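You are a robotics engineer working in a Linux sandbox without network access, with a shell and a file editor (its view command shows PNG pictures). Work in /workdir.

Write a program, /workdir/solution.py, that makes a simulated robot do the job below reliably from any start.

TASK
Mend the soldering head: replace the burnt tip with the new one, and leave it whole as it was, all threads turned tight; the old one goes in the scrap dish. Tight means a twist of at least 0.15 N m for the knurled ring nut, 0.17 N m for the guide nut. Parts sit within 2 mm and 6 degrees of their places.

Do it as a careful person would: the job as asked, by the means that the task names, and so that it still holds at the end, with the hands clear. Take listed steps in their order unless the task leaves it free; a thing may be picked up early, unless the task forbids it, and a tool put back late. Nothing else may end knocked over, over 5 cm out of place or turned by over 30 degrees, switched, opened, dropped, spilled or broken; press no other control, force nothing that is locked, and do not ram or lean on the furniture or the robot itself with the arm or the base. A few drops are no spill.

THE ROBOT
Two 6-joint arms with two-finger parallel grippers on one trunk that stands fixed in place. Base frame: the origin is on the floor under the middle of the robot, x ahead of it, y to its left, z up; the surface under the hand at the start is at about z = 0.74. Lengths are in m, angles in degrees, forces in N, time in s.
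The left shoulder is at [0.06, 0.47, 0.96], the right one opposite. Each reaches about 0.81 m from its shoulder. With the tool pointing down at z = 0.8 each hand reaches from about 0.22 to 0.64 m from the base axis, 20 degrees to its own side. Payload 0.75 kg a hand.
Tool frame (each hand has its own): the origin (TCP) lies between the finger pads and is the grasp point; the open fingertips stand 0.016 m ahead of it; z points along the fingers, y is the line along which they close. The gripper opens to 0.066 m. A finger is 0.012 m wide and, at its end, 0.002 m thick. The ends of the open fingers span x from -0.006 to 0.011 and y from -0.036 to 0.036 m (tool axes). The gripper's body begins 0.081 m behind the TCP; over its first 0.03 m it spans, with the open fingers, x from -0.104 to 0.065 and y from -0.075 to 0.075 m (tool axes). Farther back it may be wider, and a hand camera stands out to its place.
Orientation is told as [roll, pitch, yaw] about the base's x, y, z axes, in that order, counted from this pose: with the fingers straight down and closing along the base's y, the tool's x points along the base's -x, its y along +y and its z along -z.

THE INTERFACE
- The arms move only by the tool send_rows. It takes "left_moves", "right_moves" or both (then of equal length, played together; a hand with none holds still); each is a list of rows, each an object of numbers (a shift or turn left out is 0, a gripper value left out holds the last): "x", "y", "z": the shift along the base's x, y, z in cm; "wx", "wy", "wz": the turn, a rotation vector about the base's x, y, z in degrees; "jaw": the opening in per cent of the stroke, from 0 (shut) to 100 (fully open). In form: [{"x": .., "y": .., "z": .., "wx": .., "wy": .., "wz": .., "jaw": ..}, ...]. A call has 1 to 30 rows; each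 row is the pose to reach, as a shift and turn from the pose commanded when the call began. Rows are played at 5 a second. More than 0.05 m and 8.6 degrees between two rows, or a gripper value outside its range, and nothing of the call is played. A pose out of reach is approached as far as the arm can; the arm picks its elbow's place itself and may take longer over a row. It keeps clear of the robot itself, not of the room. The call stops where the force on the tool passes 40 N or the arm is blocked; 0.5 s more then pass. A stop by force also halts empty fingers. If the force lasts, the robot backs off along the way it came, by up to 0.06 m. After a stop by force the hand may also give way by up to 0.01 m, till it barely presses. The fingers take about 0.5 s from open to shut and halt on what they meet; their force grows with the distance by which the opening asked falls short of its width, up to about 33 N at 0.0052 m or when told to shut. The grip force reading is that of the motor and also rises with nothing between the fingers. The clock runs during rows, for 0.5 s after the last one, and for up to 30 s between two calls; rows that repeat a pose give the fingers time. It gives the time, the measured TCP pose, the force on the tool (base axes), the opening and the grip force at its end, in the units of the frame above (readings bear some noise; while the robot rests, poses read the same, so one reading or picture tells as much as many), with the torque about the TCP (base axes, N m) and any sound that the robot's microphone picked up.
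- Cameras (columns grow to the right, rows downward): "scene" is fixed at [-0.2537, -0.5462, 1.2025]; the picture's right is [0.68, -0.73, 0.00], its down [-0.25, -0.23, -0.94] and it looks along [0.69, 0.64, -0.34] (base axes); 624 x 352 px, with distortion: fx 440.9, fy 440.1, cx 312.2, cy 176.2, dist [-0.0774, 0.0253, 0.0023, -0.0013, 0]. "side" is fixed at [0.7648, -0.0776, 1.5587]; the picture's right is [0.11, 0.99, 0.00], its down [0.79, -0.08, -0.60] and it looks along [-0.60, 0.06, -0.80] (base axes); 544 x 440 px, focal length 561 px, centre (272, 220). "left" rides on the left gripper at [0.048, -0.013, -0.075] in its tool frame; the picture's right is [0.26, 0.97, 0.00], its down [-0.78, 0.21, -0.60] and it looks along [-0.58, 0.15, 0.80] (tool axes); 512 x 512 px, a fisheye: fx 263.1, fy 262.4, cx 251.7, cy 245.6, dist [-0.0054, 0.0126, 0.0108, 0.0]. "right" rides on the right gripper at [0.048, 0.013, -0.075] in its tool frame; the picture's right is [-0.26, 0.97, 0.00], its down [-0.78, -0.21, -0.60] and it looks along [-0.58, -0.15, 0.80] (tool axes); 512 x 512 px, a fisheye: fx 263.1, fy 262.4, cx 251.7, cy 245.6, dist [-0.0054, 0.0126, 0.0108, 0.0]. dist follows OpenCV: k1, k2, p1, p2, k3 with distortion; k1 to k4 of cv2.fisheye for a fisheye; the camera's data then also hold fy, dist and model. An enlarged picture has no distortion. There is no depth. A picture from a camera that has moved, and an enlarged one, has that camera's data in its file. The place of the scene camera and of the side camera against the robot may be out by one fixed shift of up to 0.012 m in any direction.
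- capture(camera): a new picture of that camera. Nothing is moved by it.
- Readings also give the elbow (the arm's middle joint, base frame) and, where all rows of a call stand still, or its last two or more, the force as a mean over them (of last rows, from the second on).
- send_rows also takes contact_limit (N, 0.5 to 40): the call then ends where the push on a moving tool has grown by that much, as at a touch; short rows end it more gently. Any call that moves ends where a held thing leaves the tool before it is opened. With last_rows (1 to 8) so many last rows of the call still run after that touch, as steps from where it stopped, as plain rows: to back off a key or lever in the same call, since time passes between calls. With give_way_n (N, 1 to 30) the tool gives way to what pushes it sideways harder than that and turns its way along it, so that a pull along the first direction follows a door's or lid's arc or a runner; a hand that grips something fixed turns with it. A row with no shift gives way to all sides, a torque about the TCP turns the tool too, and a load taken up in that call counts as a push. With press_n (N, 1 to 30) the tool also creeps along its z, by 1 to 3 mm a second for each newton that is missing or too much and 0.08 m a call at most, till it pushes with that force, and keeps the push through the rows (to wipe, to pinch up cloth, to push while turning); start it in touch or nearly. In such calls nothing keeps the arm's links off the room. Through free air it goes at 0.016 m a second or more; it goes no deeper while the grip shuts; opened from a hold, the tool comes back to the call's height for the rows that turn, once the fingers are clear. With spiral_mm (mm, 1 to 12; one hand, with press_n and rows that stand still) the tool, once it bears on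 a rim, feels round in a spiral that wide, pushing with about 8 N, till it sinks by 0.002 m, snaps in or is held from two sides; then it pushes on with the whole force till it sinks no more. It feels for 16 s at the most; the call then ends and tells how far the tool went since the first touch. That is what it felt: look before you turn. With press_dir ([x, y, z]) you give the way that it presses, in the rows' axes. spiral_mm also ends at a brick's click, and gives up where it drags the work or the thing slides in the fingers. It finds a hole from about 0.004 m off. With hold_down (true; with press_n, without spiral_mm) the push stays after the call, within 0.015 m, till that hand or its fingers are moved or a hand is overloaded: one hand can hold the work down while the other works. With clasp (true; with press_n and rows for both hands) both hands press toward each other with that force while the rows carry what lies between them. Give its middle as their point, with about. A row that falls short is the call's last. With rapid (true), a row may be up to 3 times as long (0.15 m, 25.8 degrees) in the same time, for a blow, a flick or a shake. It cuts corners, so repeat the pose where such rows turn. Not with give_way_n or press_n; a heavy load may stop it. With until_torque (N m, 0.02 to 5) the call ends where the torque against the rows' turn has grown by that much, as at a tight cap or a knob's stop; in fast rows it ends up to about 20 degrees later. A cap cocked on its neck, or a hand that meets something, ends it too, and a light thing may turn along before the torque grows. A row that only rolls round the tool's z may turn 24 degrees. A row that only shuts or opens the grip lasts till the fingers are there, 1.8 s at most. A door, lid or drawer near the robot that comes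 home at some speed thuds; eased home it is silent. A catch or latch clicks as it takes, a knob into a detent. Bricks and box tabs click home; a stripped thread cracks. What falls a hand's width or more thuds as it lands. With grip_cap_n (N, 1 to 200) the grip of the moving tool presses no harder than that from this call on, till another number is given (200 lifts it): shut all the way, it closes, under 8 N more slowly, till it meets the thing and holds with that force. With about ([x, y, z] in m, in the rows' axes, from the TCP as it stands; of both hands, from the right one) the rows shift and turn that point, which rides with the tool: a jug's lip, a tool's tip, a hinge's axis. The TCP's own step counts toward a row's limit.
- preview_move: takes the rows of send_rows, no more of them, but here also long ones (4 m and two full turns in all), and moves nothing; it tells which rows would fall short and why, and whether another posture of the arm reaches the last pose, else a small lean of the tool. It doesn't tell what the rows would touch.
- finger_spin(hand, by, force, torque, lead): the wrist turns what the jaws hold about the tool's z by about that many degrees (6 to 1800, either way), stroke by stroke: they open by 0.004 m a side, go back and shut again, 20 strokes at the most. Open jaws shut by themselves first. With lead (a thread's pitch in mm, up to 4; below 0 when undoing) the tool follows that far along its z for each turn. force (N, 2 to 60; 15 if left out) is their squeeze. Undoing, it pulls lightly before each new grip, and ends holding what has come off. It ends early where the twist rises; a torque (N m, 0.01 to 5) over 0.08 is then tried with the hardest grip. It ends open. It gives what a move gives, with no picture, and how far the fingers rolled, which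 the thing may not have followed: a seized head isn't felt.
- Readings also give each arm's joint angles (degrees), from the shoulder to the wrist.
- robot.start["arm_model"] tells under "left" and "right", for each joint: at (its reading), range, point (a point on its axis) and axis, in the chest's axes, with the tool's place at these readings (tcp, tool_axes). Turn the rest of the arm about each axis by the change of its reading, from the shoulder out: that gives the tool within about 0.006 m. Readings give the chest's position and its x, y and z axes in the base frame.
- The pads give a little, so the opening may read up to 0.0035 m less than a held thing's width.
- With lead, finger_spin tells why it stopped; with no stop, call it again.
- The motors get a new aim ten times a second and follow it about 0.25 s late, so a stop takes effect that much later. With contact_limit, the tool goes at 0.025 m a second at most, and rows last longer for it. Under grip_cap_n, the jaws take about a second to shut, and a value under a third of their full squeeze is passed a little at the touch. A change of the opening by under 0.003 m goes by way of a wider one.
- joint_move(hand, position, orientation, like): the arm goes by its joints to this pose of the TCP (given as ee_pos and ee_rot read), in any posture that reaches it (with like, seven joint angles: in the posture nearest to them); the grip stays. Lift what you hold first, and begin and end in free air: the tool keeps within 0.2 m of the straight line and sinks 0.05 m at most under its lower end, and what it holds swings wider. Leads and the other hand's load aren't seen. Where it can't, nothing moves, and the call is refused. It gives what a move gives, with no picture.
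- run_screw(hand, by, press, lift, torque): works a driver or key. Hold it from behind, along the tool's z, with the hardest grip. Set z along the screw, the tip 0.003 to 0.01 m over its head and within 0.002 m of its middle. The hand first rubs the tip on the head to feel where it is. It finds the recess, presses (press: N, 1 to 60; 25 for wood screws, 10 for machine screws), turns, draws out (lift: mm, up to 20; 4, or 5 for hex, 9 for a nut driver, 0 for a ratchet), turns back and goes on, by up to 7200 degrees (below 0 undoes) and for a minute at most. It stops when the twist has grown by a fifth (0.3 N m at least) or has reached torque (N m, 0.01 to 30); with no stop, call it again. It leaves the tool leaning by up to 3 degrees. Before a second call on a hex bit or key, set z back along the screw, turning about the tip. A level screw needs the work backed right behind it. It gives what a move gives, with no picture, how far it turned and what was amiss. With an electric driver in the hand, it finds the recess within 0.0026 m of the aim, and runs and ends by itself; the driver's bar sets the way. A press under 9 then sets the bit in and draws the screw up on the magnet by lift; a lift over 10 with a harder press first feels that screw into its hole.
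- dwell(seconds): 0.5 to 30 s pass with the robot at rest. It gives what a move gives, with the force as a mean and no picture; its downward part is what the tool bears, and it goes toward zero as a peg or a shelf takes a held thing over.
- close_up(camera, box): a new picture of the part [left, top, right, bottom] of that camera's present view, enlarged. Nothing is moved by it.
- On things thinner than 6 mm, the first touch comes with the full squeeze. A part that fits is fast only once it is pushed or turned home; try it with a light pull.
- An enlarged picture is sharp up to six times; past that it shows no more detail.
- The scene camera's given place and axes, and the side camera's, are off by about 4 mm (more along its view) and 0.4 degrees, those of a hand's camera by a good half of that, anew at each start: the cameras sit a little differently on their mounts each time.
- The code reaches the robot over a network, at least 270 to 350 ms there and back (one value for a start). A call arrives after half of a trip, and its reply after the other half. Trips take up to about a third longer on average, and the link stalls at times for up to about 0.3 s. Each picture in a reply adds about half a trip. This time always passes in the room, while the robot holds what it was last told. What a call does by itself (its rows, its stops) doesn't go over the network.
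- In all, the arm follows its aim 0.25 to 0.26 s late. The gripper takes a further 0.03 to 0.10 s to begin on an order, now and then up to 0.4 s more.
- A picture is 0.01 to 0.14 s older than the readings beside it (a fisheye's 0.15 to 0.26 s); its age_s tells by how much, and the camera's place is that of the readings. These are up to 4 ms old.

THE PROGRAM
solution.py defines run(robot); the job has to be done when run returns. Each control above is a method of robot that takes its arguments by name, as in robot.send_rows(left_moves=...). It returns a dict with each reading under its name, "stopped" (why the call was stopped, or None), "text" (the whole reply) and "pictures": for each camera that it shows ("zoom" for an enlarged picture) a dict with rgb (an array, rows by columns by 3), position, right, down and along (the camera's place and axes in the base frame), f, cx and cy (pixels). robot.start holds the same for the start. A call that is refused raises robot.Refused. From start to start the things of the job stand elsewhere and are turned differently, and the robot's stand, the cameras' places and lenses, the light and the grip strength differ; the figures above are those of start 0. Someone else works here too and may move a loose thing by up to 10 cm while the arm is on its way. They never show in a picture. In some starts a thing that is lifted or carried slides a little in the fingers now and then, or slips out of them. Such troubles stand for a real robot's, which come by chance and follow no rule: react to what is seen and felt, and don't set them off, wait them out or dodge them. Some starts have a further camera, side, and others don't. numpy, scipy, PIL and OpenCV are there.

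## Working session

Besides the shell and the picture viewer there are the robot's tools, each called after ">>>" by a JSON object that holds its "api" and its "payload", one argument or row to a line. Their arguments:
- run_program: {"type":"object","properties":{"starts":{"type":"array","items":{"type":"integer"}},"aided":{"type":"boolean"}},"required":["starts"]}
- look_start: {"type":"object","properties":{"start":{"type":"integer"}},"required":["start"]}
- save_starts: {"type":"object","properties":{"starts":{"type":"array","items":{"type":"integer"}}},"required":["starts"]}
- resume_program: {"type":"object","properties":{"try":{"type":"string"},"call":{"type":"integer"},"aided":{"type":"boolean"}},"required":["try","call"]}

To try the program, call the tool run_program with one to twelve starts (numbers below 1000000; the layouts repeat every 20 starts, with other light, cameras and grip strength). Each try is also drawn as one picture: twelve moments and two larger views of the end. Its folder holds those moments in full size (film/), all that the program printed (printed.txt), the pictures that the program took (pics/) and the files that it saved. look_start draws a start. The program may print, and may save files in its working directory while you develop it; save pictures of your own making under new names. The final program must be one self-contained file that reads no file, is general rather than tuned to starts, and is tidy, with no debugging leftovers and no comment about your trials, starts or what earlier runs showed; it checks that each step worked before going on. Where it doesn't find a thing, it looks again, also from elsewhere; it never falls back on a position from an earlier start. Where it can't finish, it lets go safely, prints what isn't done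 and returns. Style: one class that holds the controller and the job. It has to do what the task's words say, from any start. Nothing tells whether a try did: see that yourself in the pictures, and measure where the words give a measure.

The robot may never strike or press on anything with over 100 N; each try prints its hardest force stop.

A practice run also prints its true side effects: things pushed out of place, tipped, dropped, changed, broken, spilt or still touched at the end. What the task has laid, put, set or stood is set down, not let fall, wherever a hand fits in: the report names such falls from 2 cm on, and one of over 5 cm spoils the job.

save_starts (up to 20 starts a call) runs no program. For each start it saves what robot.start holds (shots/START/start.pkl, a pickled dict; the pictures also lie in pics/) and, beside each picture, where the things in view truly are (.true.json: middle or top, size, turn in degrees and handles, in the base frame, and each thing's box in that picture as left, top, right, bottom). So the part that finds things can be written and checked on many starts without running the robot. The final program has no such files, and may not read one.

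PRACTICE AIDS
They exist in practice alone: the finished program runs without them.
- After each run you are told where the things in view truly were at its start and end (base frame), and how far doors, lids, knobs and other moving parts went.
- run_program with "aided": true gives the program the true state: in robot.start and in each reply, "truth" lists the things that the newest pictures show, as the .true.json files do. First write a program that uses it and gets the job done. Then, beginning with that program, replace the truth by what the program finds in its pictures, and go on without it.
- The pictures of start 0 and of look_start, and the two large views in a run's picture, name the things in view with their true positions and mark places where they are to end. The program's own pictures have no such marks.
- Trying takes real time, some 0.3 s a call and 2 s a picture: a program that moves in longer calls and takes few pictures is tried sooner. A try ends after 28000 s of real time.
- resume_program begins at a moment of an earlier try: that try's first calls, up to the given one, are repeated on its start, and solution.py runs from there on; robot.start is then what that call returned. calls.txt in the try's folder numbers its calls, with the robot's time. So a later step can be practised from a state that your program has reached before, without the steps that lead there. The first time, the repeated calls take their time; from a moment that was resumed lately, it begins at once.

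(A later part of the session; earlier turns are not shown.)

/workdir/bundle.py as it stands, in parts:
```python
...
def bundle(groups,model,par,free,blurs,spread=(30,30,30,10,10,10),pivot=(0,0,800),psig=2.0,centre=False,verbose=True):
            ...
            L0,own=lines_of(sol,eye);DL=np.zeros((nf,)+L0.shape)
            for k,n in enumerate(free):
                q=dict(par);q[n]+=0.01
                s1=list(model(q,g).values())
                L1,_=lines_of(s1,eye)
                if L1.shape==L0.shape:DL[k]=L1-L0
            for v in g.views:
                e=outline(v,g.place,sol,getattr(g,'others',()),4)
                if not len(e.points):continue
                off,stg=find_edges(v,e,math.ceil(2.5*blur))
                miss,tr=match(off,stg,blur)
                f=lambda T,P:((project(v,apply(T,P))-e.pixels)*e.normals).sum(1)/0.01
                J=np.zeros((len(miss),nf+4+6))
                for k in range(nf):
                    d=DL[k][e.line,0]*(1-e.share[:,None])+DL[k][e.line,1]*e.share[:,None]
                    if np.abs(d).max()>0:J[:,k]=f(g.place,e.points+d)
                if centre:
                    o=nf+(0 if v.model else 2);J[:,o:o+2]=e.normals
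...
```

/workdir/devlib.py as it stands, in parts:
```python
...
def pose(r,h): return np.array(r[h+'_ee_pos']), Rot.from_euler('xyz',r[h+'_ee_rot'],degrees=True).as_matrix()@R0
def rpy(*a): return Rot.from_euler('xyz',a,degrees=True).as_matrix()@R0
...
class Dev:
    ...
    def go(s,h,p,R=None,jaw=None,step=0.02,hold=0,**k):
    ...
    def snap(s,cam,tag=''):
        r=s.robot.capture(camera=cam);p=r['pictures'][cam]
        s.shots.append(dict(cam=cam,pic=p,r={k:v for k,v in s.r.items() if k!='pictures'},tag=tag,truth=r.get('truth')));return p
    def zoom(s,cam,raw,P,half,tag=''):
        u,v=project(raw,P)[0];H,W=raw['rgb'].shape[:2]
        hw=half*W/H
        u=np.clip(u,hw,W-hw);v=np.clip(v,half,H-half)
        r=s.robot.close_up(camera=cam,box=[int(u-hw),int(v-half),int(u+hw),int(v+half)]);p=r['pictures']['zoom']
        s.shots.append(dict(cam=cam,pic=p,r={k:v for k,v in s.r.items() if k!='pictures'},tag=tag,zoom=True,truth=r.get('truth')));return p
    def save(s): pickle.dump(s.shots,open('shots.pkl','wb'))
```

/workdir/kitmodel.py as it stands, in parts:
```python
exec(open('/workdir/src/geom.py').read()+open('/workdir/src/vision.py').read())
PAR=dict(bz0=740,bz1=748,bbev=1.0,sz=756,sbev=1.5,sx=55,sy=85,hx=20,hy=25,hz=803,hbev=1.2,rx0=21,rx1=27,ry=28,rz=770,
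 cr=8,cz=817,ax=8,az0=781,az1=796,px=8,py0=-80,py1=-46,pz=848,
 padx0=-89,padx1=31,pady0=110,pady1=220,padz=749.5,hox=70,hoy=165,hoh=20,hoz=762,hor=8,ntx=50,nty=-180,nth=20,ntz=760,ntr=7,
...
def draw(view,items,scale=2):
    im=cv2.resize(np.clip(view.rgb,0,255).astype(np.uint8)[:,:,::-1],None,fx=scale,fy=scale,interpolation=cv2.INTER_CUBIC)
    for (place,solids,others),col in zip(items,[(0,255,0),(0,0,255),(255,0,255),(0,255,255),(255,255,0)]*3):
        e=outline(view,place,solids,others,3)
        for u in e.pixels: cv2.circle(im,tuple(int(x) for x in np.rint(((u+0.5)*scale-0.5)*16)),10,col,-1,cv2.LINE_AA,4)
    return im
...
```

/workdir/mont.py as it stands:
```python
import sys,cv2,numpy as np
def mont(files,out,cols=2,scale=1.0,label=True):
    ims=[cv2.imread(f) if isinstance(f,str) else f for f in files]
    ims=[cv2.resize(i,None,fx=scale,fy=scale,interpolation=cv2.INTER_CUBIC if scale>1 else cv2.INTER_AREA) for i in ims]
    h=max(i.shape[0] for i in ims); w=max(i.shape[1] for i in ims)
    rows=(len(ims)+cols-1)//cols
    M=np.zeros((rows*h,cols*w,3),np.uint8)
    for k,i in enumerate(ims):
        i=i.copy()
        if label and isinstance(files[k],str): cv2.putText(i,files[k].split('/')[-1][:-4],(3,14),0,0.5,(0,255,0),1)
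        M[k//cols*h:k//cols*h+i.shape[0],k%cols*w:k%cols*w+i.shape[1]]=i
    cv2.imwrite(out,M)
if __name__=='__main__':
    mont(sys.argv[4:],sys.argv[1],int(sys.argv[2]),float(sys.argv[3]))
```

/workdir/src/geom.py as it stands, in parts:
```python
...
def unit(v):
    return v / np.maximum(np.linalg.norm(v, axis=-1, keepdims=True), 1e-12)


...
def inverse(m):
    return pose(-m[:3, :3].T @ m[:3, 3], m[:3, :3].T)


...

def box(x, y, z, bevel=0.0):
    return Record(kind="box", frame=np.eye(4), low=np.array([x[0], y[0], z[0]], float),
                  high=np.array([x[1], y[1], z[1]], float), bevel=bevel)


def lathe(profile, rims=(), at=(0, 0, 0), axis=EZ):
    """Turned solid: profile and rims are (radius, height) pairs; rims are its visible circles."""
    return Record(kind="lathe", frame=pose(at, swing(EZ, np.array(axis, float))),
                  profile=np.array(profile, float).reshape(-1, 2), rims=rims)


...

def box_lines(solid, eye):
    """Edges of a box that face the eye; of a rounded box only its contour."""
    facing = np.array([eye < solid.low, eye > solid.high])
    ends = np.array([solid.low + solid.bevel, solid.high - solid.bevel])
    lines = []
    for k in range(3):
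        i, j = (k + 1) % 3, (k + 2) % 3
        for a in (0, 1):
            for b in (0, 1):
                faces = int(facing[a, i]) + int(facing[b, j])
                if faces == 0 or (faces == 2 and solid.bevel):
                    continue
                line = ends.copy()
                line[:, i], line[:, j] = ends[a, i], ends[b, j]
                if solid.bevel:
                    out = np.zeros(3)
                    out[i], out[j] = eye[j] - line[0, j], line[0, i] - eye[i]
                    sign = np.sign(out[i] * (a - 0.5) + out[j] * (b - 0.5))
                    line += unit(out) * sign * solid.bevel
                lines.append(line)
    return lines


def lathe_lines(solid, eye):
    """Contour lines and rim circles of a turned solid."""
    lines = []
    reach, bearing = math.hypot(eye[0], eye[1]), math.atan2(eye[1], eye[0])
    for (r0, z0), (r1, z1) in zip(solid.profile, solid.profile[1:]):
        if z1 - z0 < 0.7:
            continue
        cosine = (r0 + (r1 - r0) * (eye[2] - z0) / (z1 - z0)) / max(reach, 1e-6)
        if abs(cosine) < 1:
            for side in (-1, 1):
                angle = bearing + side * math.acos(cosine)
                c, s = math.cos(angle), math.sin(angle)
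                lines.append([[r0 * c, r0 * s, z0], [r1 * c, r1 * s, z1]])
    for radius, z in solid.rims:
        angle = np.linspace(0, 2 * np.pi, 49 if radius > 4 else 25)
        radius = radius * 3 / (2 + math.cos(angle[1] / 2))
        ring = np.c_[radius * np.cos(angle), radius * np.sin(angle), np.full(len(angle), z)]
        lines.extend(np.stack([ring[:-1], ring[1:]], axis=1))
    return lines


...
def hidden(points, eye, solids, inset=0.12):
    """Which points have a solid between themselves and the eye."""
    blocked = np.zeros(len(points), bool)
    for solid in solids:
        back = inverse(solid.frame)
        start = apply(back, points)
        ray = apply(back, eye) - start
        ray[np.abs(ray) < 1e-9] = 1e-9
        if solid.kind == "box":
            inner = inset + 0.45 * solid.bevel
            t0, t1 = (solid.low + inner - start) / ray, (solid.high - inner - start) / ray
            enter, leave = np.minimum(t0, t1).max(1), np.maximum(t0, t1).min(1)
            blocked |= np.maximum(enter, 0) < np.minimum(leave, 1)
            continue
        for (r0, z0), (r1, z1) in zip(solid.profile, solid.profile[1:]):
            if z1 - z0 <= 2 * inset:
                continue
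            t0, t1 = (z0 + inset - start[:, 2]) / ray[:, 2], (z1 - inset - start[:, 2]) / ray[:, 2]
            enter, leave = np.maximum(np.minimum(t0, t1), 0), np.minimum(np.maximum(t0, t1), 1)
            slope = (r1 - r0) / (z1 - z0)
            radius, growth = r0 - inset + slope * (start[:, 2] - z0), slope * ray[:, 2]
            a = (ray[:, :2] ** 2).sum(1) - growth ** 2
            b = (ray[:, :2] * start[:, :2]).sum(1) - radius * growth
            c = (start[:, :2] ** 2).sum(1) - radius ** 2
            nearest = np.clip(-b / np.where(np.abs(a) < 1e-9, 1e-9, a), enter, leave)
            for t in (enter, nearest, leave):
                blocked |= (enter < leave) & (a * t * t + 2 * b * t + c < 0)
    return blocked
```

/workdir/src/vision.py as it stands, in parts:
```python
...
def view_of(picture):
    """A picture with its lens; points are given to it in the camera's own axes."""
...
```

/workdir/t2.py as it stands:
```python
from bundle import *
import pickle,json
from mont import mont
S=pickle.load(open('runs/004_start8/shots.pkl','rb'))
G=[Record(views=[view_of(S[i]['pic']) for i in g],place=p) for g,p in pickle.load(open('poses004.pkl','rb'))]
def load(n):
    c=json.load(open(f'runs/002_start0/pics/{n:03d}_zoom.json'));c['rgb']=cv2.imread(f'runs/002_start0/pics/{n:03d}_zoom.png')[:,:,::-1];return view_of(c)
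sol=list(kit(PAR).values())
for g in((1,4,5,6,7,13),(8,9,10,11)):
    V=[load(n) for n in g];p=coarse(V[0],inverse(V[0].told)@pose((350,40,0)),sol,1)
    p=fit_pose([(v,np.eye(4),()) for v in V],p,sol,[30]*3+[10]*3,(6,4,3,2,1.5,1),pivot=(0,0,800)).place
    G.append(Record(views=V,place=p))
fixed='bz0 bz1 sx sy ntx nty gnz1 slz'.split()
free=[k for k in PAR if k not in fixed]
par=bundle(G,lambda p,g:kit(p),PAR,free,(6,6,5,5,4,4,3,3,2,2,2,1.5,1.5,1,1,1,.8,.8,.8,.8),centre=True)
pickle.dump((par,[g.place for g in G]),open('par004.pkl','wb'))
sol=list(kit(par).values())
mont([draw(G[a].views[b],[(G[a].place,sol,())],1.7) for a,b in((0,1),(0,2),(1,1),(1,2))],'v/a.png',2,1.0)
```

View /workdir/v/a.png

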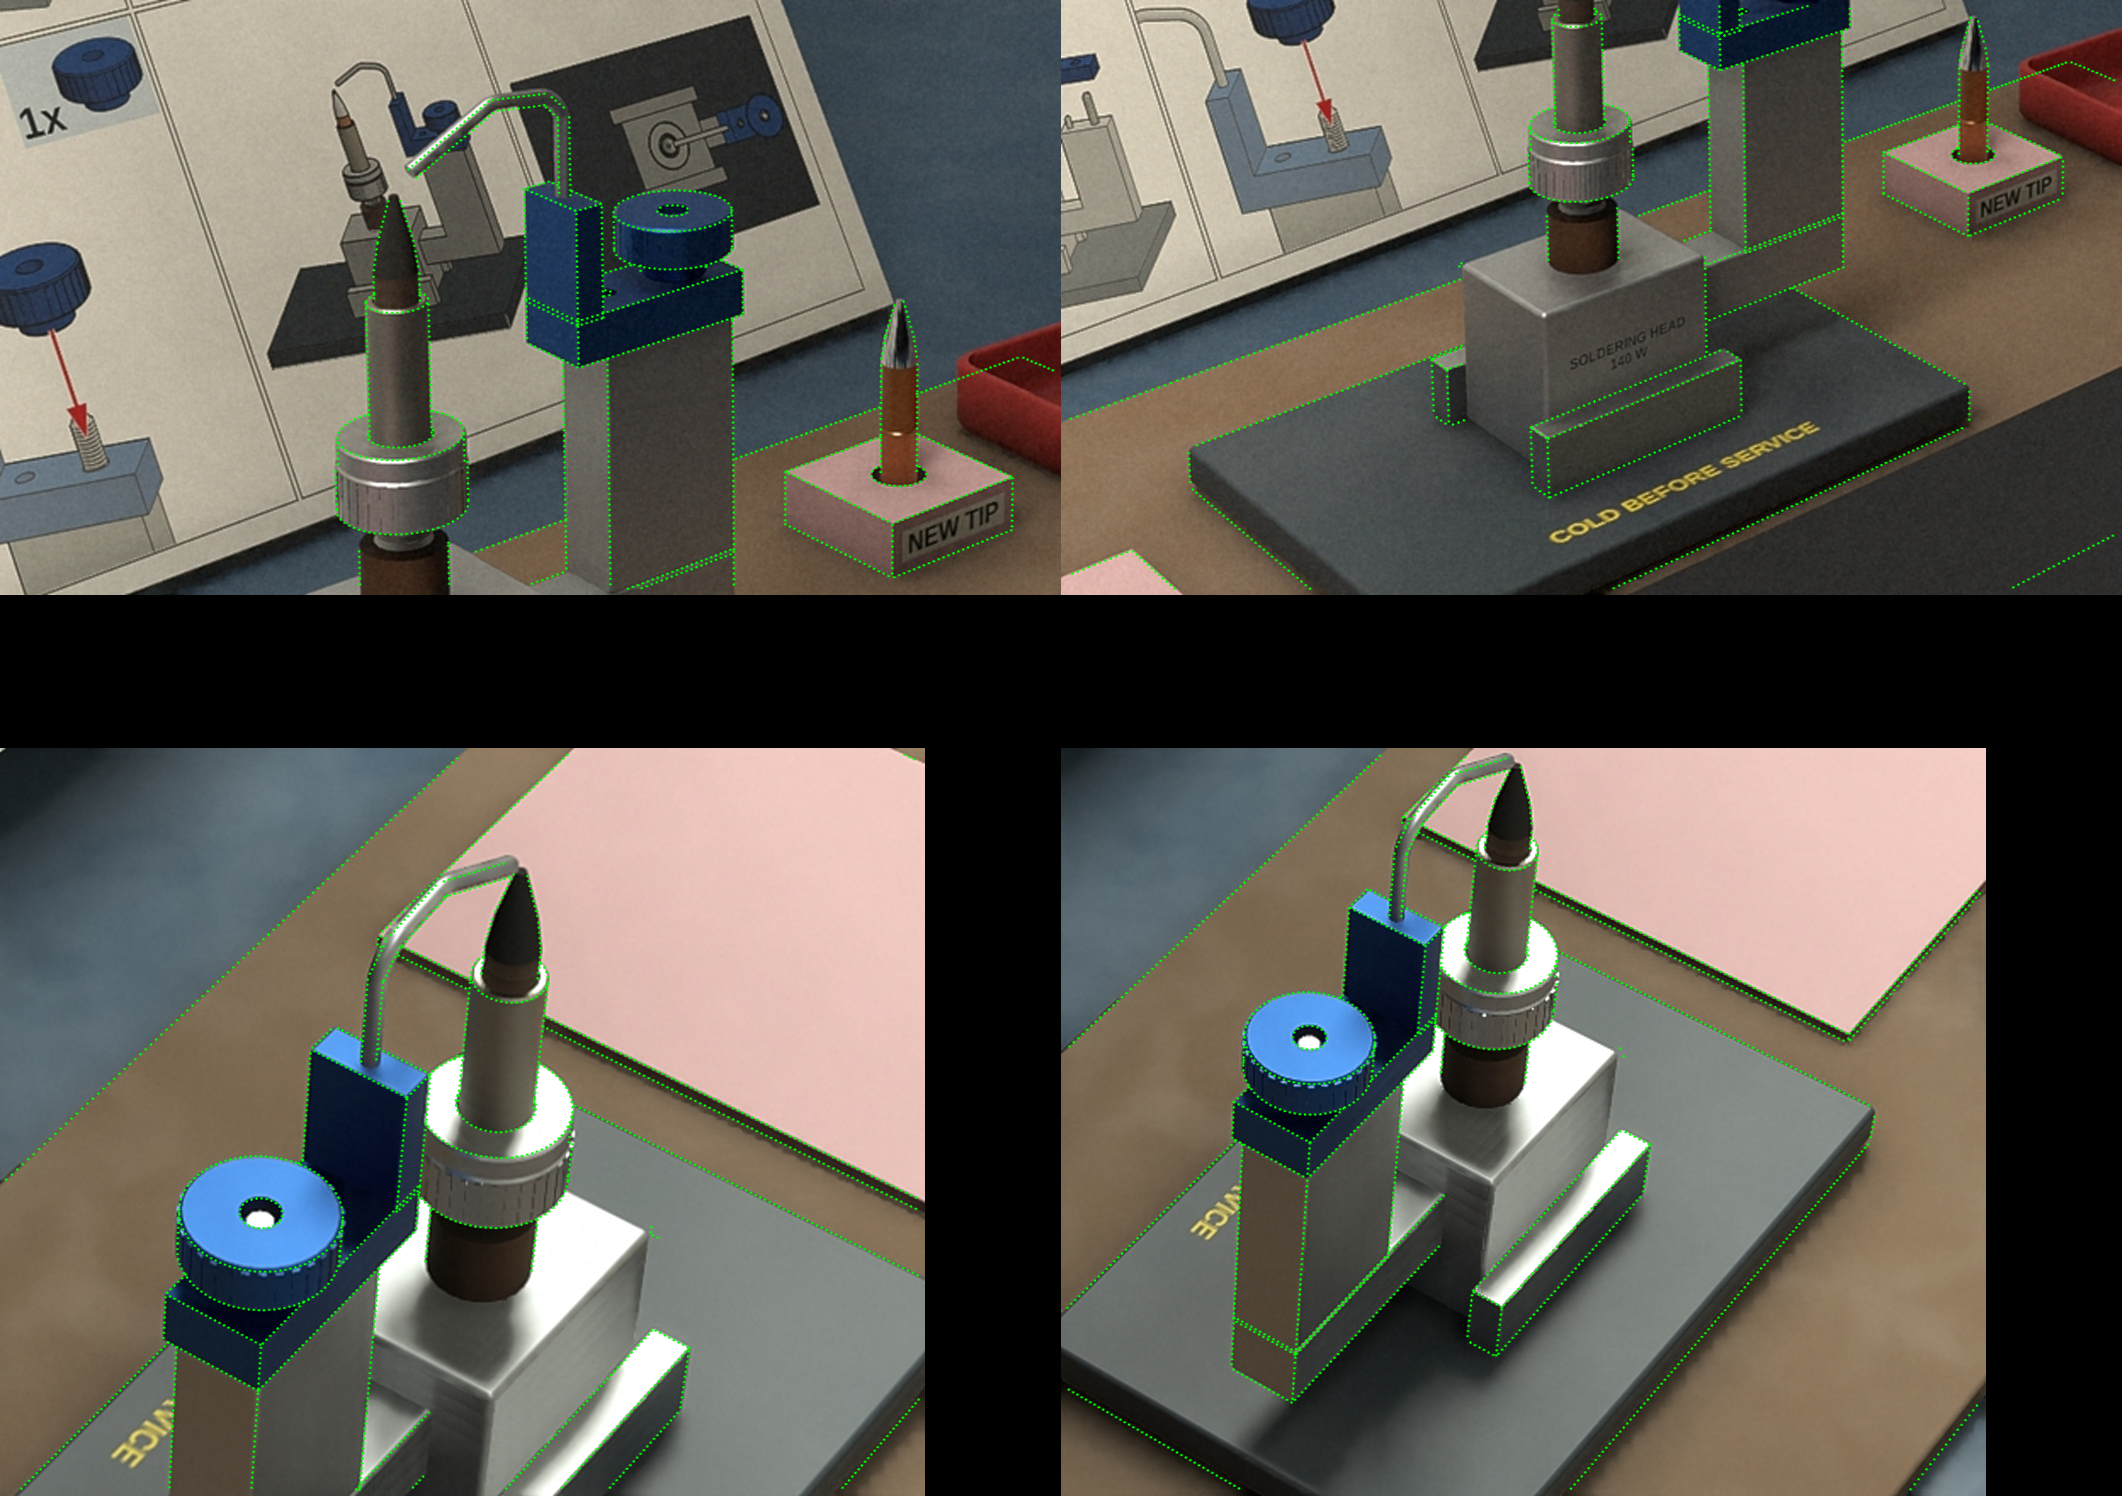

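```bash
cd /workdir; cat > solution.py <<'EOF'
import sys; sys.path.insert(0,'/workdir')
from devlib import *
def run(robot):
    d=Dev(robot)
    T={t['name']:np.array(t['centre']) for t in robot.start['truth'] if 'centre' in t}
    O=T['burnt tip'].copy();O[2]=0
    d.go('right',(0.40,-0.2,0.98),rpy(0,0,0));d.go('left',(0.40,0.2,0.98),rpy(0,0,0))
    for j in (100,65,35,12):
        for h in('left','right'):
            d.go(h,d.cmd[h][0],jaw=j,hold=4); raw=d.snap(h,'jaw');p,R=pose(d.r,h)
            d.zoom(h,raw,p+R@(0,0,0.005),125 if j>50 else 70,'jaw')
    d.go('left',(0.40,0.1,0.98),jaw=40)
    d.go('right',(0.40,-0.08,0.96),rpy(50,0,0)@Rot.from_euler('z',-90,degrees=True).as_matrix(),jaw=100,hold=2)
    for yaw in (0,-45,-90):
        d.go('left',(0.40,0.1,0.98),rpy(0,0,yaw),hold=2)
        raw=d.snap('right','other');p,R=pose(d.r,'left')
        d.zoom('right',raw,p+R@(0,0,-0.03),70,'other')
        for c in('scene','side'): d.zoom(c,robot.start['pictures'][c],p+R@(0,0,-0.03),45,'other')
    d.save()
EOF
sed -i 's/hbev=1.2/hbev=1.3/' kitmodel.py; sed -i "s/fixed='bz0/fixed='hbev wr bz0/" t2.py; sed -i 's/hx=20,hy=25,hz=803/hx=19,hy=24,hz=802/; s/rx0=21,rx1=27,ry=28,rz=770/rx0=19,rx1=27,ry=30,rz=776/; s/sz=756/sz=760/; s/wr=1.5/wr=1.6/; s/az0=781,az1=796/az0=778,az1=794/' kitmodel.py; OMP_NUM_THREADS=1 python3 t2.py
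```

```text
agree 0.586 centre [0.01 0.06 0.2  0.1 ]
bbev=1.60, sz=760.05, sbev=1.35, hx=19.00, hy=24.96, hz=804.13, rx0=19.38, rx1=26.76, ry=29.73, rz=776.05, cr=8.88, cz=817.00?, ax=7.70, az0=778.28, az1=794.40, px=7.80, py0=-79.78, py1=-46.29, pz=848.26, padx0=-90.49, padx1=34.46, pady0=110.41, pady1=220.14, padz=750.80, hox=71.94, hoy=165.14, hoh=20.08, hoz=762.10, hor=7.99, nth=20.05, ntz=762.13, ntr=6.88, gx=8.94, gy0=-81.72, gy1=-37.94, gz1=858.43, gy2=-44.50, gz2=882.39, gpin=-51.81, gpr=2.26, wy=-41.35, wz1=900.90, wy2=-37.48, wz2=904.94, wy3=-24.06, wz3=906.53, wy4=-3.21?, wz4=896.16?, gnr=12.52, gnz0=863.81, gnh=3.29, gnb=6.86?, rnr=13.17, rnz0=826.31, rnz1=841.79, rnr2=12.52, rnh=6.54, rnz2=835.00?, slr=6.20, slh=4.80?, tr=4.50, tz1=876.22?, tz2=882.32?, tr2=3.59, tr3=0.99
{'board': 0.59, 'base': 0.53, 'body': 0.59, 'rail0': 0.62, 'rail1': 0.63, 'collar': 0.79, 'arm': 0.44, 'post': 0.45, 'pad': 0.71, 'holder': 0.58, 'hole': 0.72, 'nt': 0.65, 'nthole': 0.79, 'gfoot': 0.57, 'gup': 0.5, 'gpin': 0.66, 'w0': 0.55, 'w1': 0.5, 'w2': 0.59, 'w3': 0.63, 'gn': 0.51, 'rn': 0.68, 'sl': 0.56, 'tip': 0.67, 'new': 0.67}
```

>>> {"api": "run_program", "payload": {
  "starts": [4,7,17],
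  "aided": true
}}

```text
start 4: the program ran to its end; ended at 45 s after 43 calls; force stops 0; side effects: none; picture: runs/005_start4/film.png
truly, at the start (base frame, m): new tip middle [0.45, -0.09, 0.778], turned -90.0 degrees; tip sleeve middle [0.4, 0.09, 0.852], turned -90.0 degrees; wire guide middle [0.4, 0.048, 0.878], turned -90.0 degrees; knurled ring nut middle [0.4, 0.09, 0.833], turned -90.0 degrees; guide nut middle [0.4, 0.02, 0.865], turned -90.0 degrees; burnt tip middle [0.4, 0.09, 0.862], turned -90.0 degrees; scrap dish top [0.456, -0.182, 0.752], turned 94.0 degrees; scrap dish middle [0.456, -0.182, 0.758], turned 94.0 degrees; service stand middle [0.4, 0.09, 0.809], turned -90.0 degrees; brown kit board middle [0.4, 0.07, 0.751], turned -90.0 degrees; soldering head leaflet middle [0.679, 0.054, 0.873], turned -97.0 degrees
truly, at the end (base frame, m): new tip middle [0.45, -0.09, 0.778], turned -90.0 degrees; tip sleeve middle [0.4, 0.09, 0.852], turned -90.0 degrees; wire guide middle [0.4, 0.048, 0.878], turned -90.0 degrees; knurled ring nut middle [0.4, 0.09, 0.833], turned -90.0 degrees; guide nut middle [0.4, 0.02, 0.865], turned -90.0 degrees; burnt tip middle [0.4, 0.09, 0.862], turned -90.0 degrees; scrap dish top [0.456, -0.182, 0.752], turned 94.0 degrees; service stand middle [0.4, 0.09, 0.809], turned -90.0 degrees; brown kit board middle [0.4, 0.07, 0.751], turned -90.0 degrees; scrap dish middle [0.456, -0.182, 0.758], turned 94.0 degrees; soldering head leaflet middle [0.679, 0.054, 0.873], turned -97.0 degrees
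right [ 0.4  -0.2   0.98] -> 1.9 [0.4004, -0.2003, 0.9824] [0.1, 0.4, -0.1] [1.4, 1.8, 1.4] 0.066 None
left [0.4  0.2  0.98] -> 4.3 [0.398, 0.2012, 0.9865] [-0.3, -0.1, 0.2] [1.2, -0.7, 2.8] 0.066 None
left [0.4  0.2  0.98] -> 6.0 [0.398, 0.2012, 0.9859] [-0.3, -0.1, 0.2] [0.5, -0.8, 2.2] 0.066 None
right [ 0.4  -0.2   0.98] -> 8.7 [0.4002, -0.2003, 0.9813] [0.1, 0.4, -0.1] [1.6, 2.1, 1.2] 0.066 None
left [0.4  0.2  0.98] -> 11.5 [0.3978, 0.2017, 0.9846] [-0.2, 0.0, 0.2] [1.5, -1.4, 1.4] 0.043 None
right [ 0.4  -0.2   0.98] -> 14.4 [0.4006, -0.2006, 0.9795] [0.2, 0.2, -0.1] [3.5, 2.8, 1.7] 0.043 None
left [0.4  0.2  0.98] -> 17.2 [0.3979, 0.2011, 0.9835] [-0.4, 0.0, 0.2] [1.3, -2.1, 2.8] 0.023 None
right [ 0.4  -0.2   0.98] -> 20.0 [0.4003, -0.2008, 0.9794] [0.2, 0.2, -0.1] [0.3, -0.1, -0.8] 0.023 None
left [0.4  0.2  0.98] -> 22.9 [0.3977, 0.2013, 0.9829] [-0.4, 0.1, 0.2] [-0.4, -0.2, -1.0] 0.008 None
right [ 0.4  -0.2   0.98] -> 25.7 [0.4001, -0.2009, 0.9796] [0.2, 0.2, -0.1] [0.0, -0.6, -1.0] 0.008 None
left [0.4  0.1  0.98] -> 28.3 [0.3969, 0.1022, 0.9781] [-0.1, 0.1, -0.2] [-6.4, 6.8, -3.4] 0.026 None
right [ 0.4  -0.08  0.96] -> 32.9 [0.3971, -0.0816, 0.9597] [1.9, -49.7, 89.2] [-5.2, -3.8, 0.3] 0.0655 None
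left [0.4  0.1  0.98] -> 34.3 [0.3977, 0.1013, 0.9783] [-0.1, 0.0, -0.1] [-3.7, 5.4, -1.4] 0.026 None
left [0.4  0.1  0.98] -> 38.8 [0.3971, 0.1011, 0.9782] [-0.6, 0.2, -44.8] [-4.5, 4.5, -1.9] 0.026 None
left [0.4  0.1  0.98] -> 43.3 [0.397, 0.102, 0.9786] [-1.4, 0.3, -89.8] [-4.0, 4.4, -1.5] 0.026 None

start 7: the program ran to its end; ended at 50 s after 43 calls; force stops 0; side effects: none; picture: runs/005_start7/film.png
truly, at the start (base frame, m): new tip middle [0.45, 0.01, 0.778], turned -90.0 degrees; tip sleeve middle [0.4, 0.19, 0.852], turned -90.0 degrees; wire guide middle [0.4, 0.148, 0.878], turned -90.0 degrees; knurled ring nut middle [0.4, 0.19, 0.833], turned -90.0 degrees; guide nut middle [0.4, 0.12, 0.865], turned -90.0 degrees; burnt tip middle [0.4, 0.19, 0.862], turned -90.0 degrees; scrap dish top [0.434, -0.064, 0.752], turned 10.0 degrees; service stand middle [0.4, 0.19, 0.809], turned -90.0 degrees; brown kit board middle [0.4, 0.17, 0.751], turned -90.0 degrees; scrap dish middle [0.434, -0.064, 0.758], turned 10.0 degrees; soldering head leaflet middle [0.679, 0.164, 0.873], turned -103.0 degrees
truly, at the end (base frame, m): new tip middle [0.45, 0.01, 0.778], turned -90.0 degrees; tip sleeve middle [0.4, 0.19, 0.852], turned -90.0 degrees; wire guide middle [0.4, 0.148, 0.878], turned -90.0 degrees; knurled ring nut middle [0.4, 0.19, 0.833], turned -90.0 degrees; guide nut middle [0.4, 0.12, 0.865], turned -90.0 degrees; burnt tip middle [0.4, 0.19, 0.862], turned -90.0 degrees; scrap dish top [0.434, -0.064, 0.752], turned 10.0 degrees; scrap dish middle [0.434, -0.064, 0.758], turned 10.0 degrees; service stand middle [0.4, 0.19, 0.809], turned -90.0 degrees; brown kit board middle [0.4, 0.17, 0.751], turned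 -90.0 degrees; soldering head leaflet middle [0.679, 0.164, 0.873], turned -103.0 degrees
right [ 0.4  -0.2   0.98] -> 2.9 [0.3983, -0.201, 0.9765] [-0.2, 0.7, -0.2] [6.4, 5.4, 1.2] 0.0659 None
left [0.4  0.2  0.98] -> 5.0 [0.3952, 0.2012, 0.9813] [-0.1, -0.1, 0.0] [-3.8, 1.8, -0.3] 0.0659 None
left [0.4  0.2  0.98] -> 6.9 [0.3956, 0.201, 0.9811] [-0.1, -0.1, 0.0] [-3.4, 2.9, -1.1] 0.0659 None
right [ 0.4  -0.2   0.98] -> 9.9 [0.3978, -0.2015, 0.9766] [-0.1, 0.7, -0.2] [4.5, 3.9, 0.2] 0.0659 None
left [0.4  0.2  0.98] -> 13.0 [0.3969, 0.2011, 0.9815] [-0.2, -0.2, -0.1] [-3.8, 3.0, -1.1] 0.043 None
right [ 0.4  -0.2   0.98] -> 16.2 [0.3978, -0.2013, 0.977] [0.0, 0.5, -0.1] [5.2, 4.6, 0.9] 0.043 None
left [0.4  0.2  0.98] -> 19.3 [0.3974, 0.2008, 0.9804] [0.0, 0.2, -0.1] [-4.0, 2.9, -1.8] 0.023 None
right [ 0.4  -0.2   0.98] -> 22.5 [0.3974, -0.2018, 0.9773] [0.0, 0.5, -0.2] [2.0, 3.1, -1.1] 0.023 None
left [0.4  0.2  0.98] -> 25.6 [0.3982, 0.2009, 0.9806] [0.2, 0.0, -0.1] [1.1, 0.3, 1.6] 0.008 None
right [ 0.4  -0.2   0.98] -> 28.8 [0.3973, -0.2019, 0.9781] [0.0, 0.5, -0.2] [0.9, 0.2, -1.8] 0.008 None
left [0.4  0.1  0.98] -> 31.7 [0.398, 0.1021, 0.9788] [0.2, 0.1, -0.3] [-5.6, 6.0, -1.4] 0.0259 None
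right [ 0.4  -0.08  0.96] -> 36.4 [0.3959, -0.0832, 0.9595] [2.3, -49.8, 89.1] [-5.0, -4.1, 0.4] 0.0659 None
left [0.4  0.1  0.98] -> 37.8 [0.3993, 0.101, 0.9791] [0.1, 0.0, -0.2] [-3.7, 3.7, -1.6] 0.0259 None
left [0.4  0.1  0.98] -> 42.8 [0.3982, 0.0999, 0.979] [-0.4, 0.2, -44.8] [-5.6, 4.5, -1.4] 0.0259 None
left [0.4  0.1  0.98] -> 47.8 [0.3976, 0.1008, 0.9779] [-1.4, 0.2, -90.1] [-5.0, 4.0, -1.8] 0.0259 None

start 17: the program ran to its end; ended at 49 s after 43 calls; force stops 0; side effects: none; picture: runs/005_start17/film.png
truly, at the start (base frame, m): new tip middle [0.45, -0.09, 0.778], turned -90.0 degrees; tip sleeve middle [0.4, 0.09, 0.852], turned -90.0 degrees; wire guide middle [0.4, 0.048, 0.878], turned -90.0 degrees; knurled ring nut middle [0.4, 0.09, 0.833], turned -90.0 degrees; guide nut middle [0.4, 0.02, 0.865], turned -90.0 degrees; burnt tip middle [0.4, 0.09, 0.862], turned -90.0 degrees; scrap dish top [0.402, -0.17, 0.752], turned 36.0 degrees; scrap dish middle [0.402, -0.17, 0.758], turned 36.0 degrees; service stand middle [0.4, 0.09, 0.809], turned -90.0 degrees; brown kit board middle [0.4, 0.07, 0.751], turned -90.0 degrees
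truly, at the end (base frame, m): new tip middle [0.45, -0.09, 0.778], turned -90.0 degrees; tip sleeve middle [0.4, 0.09, 0.852], turned -90.0 degrees; wire guide middle [0.4, 0.048, 0.878], turned -90.0 degrees; knurled ring nut middle [0.4, 0.09, 0.833], turned -90.0 degrees; guide nut middle [0.4, 0.02, 0.865], turned -90.0 degrees; burnt tip middle [0.4, 0.09, 0.862], turned -90.0 degrees; scrap dish top [0.402, -0.17, 0.752], turned 36.0 degrees; service stand middle [0.4, 0.09, 0.809], turned -90.0 degrees; scrap dish middle [0.402, -0.17, 0.758], turned 36.0 degrees; brown kit board middle [0.4, 0.07, 0.751], turned -90.0 degrees; soldering head leaflet middle [0.67, 0.073, 0.873], turned -86.0 degrees
right [ 0.4  -0.2   0.98] -> 1.9 [0.3983, -0.1998, 0.9863] [0.6, -0.4, -0.3] [1.2, 0.8, 2.4] 0.0659 None
left [0.4  0.2  0.98] -> 4.3 [0.3989, 0.2014, 0.9837] [-0.2, -0.3, -0.2] [0.3, 0.1, 1.9] 0.0659 None
left [0.4  0.2  0.98] -> 6.2 [0.3989, 0.2014, 0.9832] [-0.1, -0.2, -0.2] [0.2, -0.7, 2.1] 0.0659 None
right [ 0.4  -0.2   0.98] -> 9.1 [0.398, -0.1999, 0.9838] [0.5, -0.3, -0.3] [-0.5, -0.2, 1.0] 0.0659 None
left [0.4  0.2  0.98] -> 12.1 [0.3985, 0.2019, 0.9823] [-0.2, 0.0, -0.2] [-0.5, -0.2, 1.4] 0.043 None
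right [ 0.4  -0.2   0.98] -> 15.3 [0.3981, -0.2001, 0.9831] [0.4, -0.2, 0.0] [0.0, -1.0, -0.2] 0.043 None
left [0.4  0.2  0.98] -> 18.5 [0.3989, 0.2016, 0.9815] [-0.2, -0.1, -0.2] [1.0, -0.7, 1.5] 0.023 None
right [ 0.4  -0.2   0.98] -> 21.6 [0.3981, -0.2003, 0.9826] [0.3, -0.2, 0.0] [-2.2, -2.8, -1.3] 0.023 None
left [0.4  0.2  0.98] -> 24.7 [0.399, 0.2019, 0.98] [-0.3, 0.0, -0.2] [2.4, -1.1, 1.7] 0.008 None
right [ 0.4  -0.2   0.98] -> 27.8 [0.3985, -0.1998, 0.982] [0.3, -0.2, 0.0] [1.5, 0.9, 2.2] 0.008 None
left [0.4  0.1  0.98] -> 30.7 [0.3978, 0.1031, 0.978] [0.2, 0.2, -0.2] [-5.3, 6.0, -2.2] 0.0259 None
right [ 0.4  -0.08  0.96] -> 35.3 [0.3958, -0.0822, 0.9583] [2.2, -49.7, 88.9] [-6.4, -3.2, -0.6] 0.0659 None
left [0.4  0.1  0.98] -> 36.8 [0.3981, 0.1027, 0.9783] [0.1, 0.1, -0.1] [-3.6, 4.4, -0.7] 0.0259 None
left [0.4  0.1  0.98] -> 41.7 [0.3976, 0.101, 0.9788] [-0.7, 0.3, -44.7] [-0.3, 0.9, 1.0] 0.0259 None
left [0.4  0.1  0.98] -> 46.7 [0.398, 0.1013, 0.9781] [-1.6, 0.3, -90.0] [-3.1, 2.3, -1.0] 0.0259 None
```

```bash
cd /workdir; ls runs; python3 - <<EOF
import pickle
from mont import mont
S=pickle.load(open('runs/005_start4/shots.pkl','rb'))
print([(i,s['cam'],int(s['pic']['f'])) for i,s in enumerate(S)])
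mont([S[i]['pic']['rgb'][:,:,::-1] for i in (1,5,9,13,3,7,11,15,17,21,25,26)],'v/a.png',4,0.9)
EOF
```

```text
002_start0
003_start0
004_start8
005_start17
005_start4
005_start7
[(0, 'left', 263), (1, 'left', 438), (2, 'right', 263), (3, 'right', 437), (4, 'left', 263), (5, 'left', 438), (6, 'right', 263), (7, 'right', 437), (8, 'left', 263), (9, 'left', 897), (10, 'right', 263), (11, 'right', 896), (12, 'left', 263), (13, 'left', 897), (14, 'right', 263), (15, 'right', 896), (16, 'right', 263), (17, 'right', 847), (18, 'scene', 1702), (19, 'side', 2535), (20, 'right', 263), (21, 'right', 847), (22, 'scene', 1702), (23, 'side', 2535), (24, 'right', 263), (25, 'right', 847), (26, 'scene', 1702), (27, 'side', 2519)]
```

View /workdir/v/a.png

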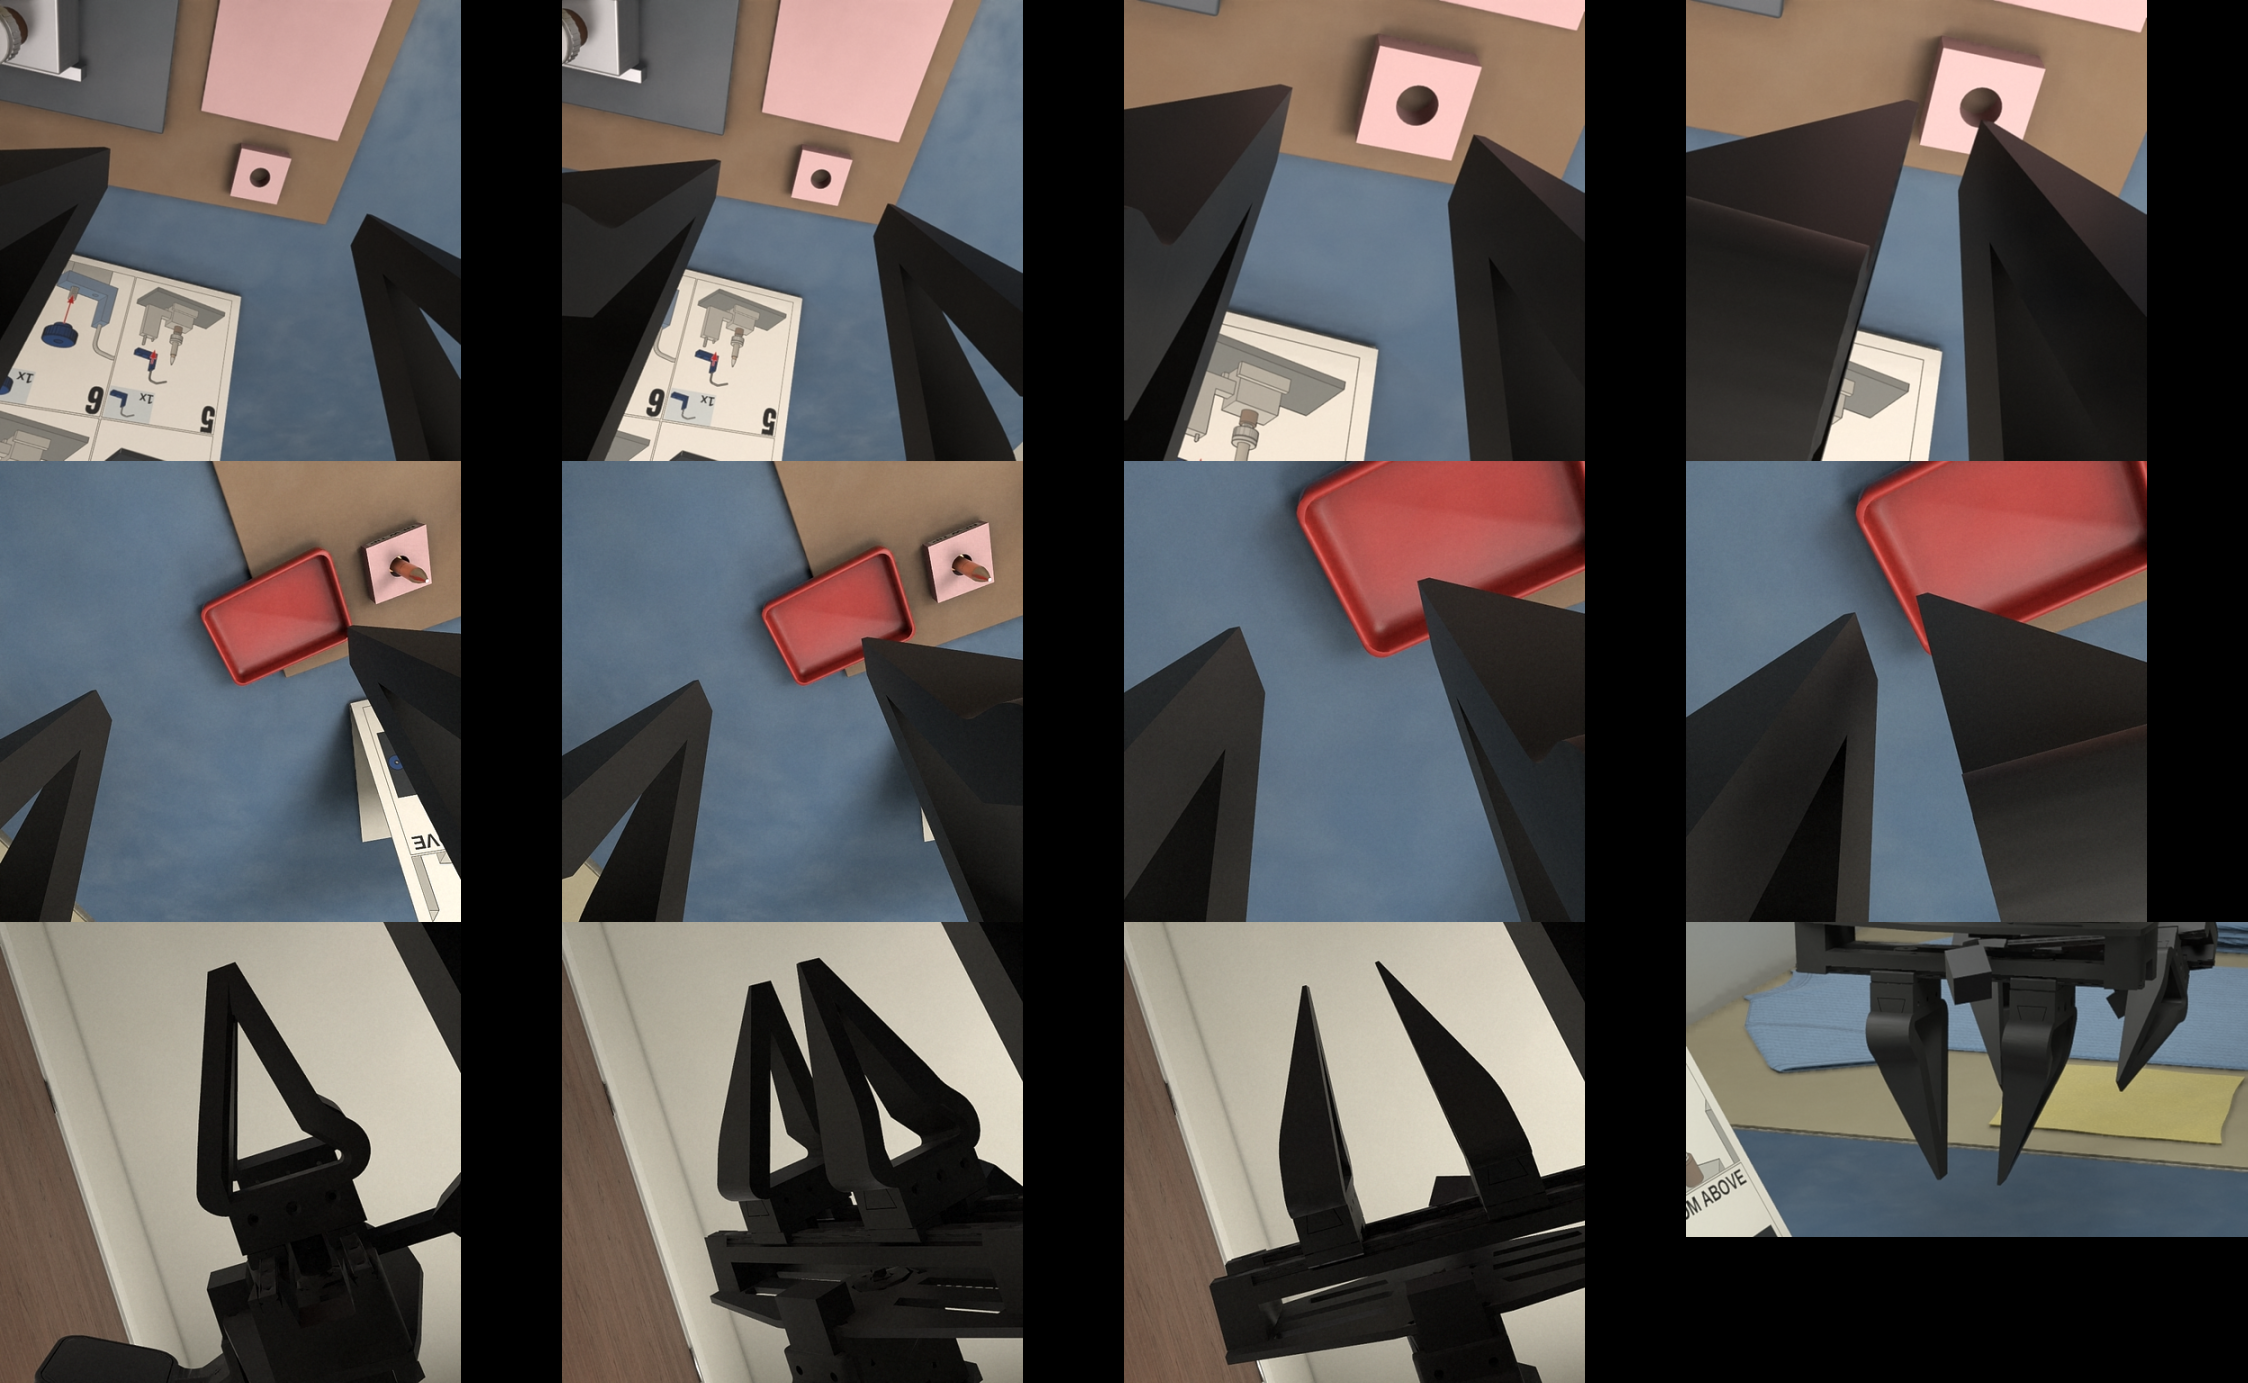

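```bash
cd /workdir; python3 - <<'EOF'
s=open('src/geom.py').read()
a=s.index('def box(');b=s.index('def lathe(')
s=s[:a]+'''def box(x, y, z, bevel=0.0, top=None, creases=True):
    """Block with the given spans; `top` gives other x and y spans for its upper face."""
    spans = np.array([(x, y), top or (x, y)], float) + [bevel, -bevel]
    heights = (z[0] + bevel, z[1] - bevel)
    corners = np.array([[[(spans[k, 0, i], spans[k, 1, j], heights[k]) for k in (0, 1)]
                         for j in (0, 1)] for i in (0, 1)])
    faces = np.array([np.take(corners, side, axis).reshape(4, 3) for axis in range(3) for side in (0, 1)])
    normals = unit(np.cross(faces[:, 3] - faces[:, 0], faces[:, 2] - faces[:, 1]))
    normals *= np.sign(((faces[:, 0] - corners.mean((0, 1, 2))) * normals).sum(1))[:, None]
    edges, between = [], []
    for axis in range(3):
        first, second = (k for k in range(3) if k != axis)
        for a in (0, 1):
            for b in (0, 1):
                edges.append(np.moveaxis(corners, axis, 2)[a, b])
                between.append((2 * first + a, 2 * second + b))
    return Record(kind="box", frame=np.eye(4), normals=normals, levels=(faces[:, 0] * normals).sum(1),
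                  edges=np.array(edges), between=np.array(between), bevel=bevel,
                  creases=creases and not bevel)


'''+s[b:]
a=s.index('def box_lines(');b=s.index('def lathe_lines(')
s=s[:a]+'''def box_lines(solid, eye):
    """Edges of a block that face the eye; of a rounded one only its contour."""
    facing = (solid.normals @ eye > solid.levels)[solid.between].sum(1)
    shown = (facing == 1) | ((facing == 2) & solid.creases)
    edges = solid.edges[shown]
    out = unit(np.cross(edges[:, 1] - edges[:, 0], eye - edges[:, 0]))
    out *= np.sign((out * solid.normals[solid.between[shown]].sum(1)).sum(1))[:, None]
    return list(edges + solid.bevel * out[:, None])


'''+s[b:]
a=s.index('            inner = inset');b=s.index('            continue\n        for (r0')
s=s[:a]+'''            rate = ray @ solid.normals.T + 1e-9
            t = (solid.levels + 0.55 * solid.bevel - inset - start @ solid.normals.T) / rate
            blocked |= np.where(rate < 0, t, 0).max(1).clip(0) < np.where(rate > 0, t, 1).min(1)
'''+s[b:]
open('src/geom.py','w').write(s)
EOF
cat > t3.py <<'EOF'
from bundle import *
import pickle
from devlib import pose as rp
from mont import mont
FP=dict(zt=16,xa=-3,xb=3,yi=0,yo=1.5,xc=-9,xd=25,yj=0,yp=15)
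def fing(p,gap):
    p=Record(**p);S={}
    for s in(1,-1):
        S[s]=box((p.xc,p.xd),(s*(gap/2+p.yj),s*(gap/2+p.yp)),(-25,p.zt),top=((p.xa,p.xb),(s*(gap/2+p.yi),s*(gap/2+p.yo))),creases=False)
    return S
G=[]
for run in('005_start4','005_start7','005_start17'):
    S=pickle.load(open(f'runs/{run}/shots.pkl','rb'))
    for s in S:
        if s['tag']=='jaw' and s.get('zoom'):
            v=view_of(s['pic']);p,R=rp(s['r'],s['cam']);T=pose(p*1000,R)
            G.append(Record(views=[v],place=inverse(v.told)@T,gap=s['r'][s['cam']+'_finger_gap']*1000,key=(run,s['cam'])))
            if run=='005_start4':print(s['cam'],np.round(inverse(G[-1].place)[:3].T.ravel(),4).tolist())
pickle.dump(G,open('fingG.pkl','wb'))
mont([draw(g.views[0],[(g.place,list(fing(FP,g.gap).values()),())],1) for g in G[0:24:2][:12]],'v/a.png',4,0.8)
EOF
python3 t3.py
```

```text
left [0.2571, 0.9664, 0.0004, -0.7756, 0.2066, -0.5964, -0.5764, 0.153, 0.8027, 47.4131, -12.826, -74.8167]
right [-0.2544, 0.9671, -0.0003, -0.7761, -0.2043, -0.5966, -0.5771, -0.1516, 0.8025, 47.3461, 12.0493, -75.0504]
left [0.2565, 0.9665, 0.0003, -0.7762, 0.2062, -0.5959, -0.576, 0.1526, 0.8031, 47.4447, -12.9965, -75.0551]
right [-0.2551, 0.9669, -0.0004, -0.7757, -0.2049, -0.5969, -0.5773, -0.152, 0.8023, 47.3829, 12.2793, -74.8927]
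left [0.2567, 0.9665, 0.0005, -0.7758, 0.2063, -0.5963, -0.5764, 0.1527, 0.8028, 47.343, -12.7588, -75.0128]
right [-0.2549, 0.967, 0.0003, -0.776, -0.2044, -0.5967, -0.5769, -0.1524, 0.8025, 47.2834, 12.3798, -74.9927]
left [0.2571, 0.9664, -0.0005, -0.7758, 0.206, -0.5964, -0.5762, 0.1537, 0.8027, 47.5738, -12.6586, -75.0305]
right [-0.2548, 0.967, 0.0008, -0.7764, -0.2041, -0.5963, -0.5765, -0.1526, 0.8027, 47.1838, 12.3803, -75.093]
```

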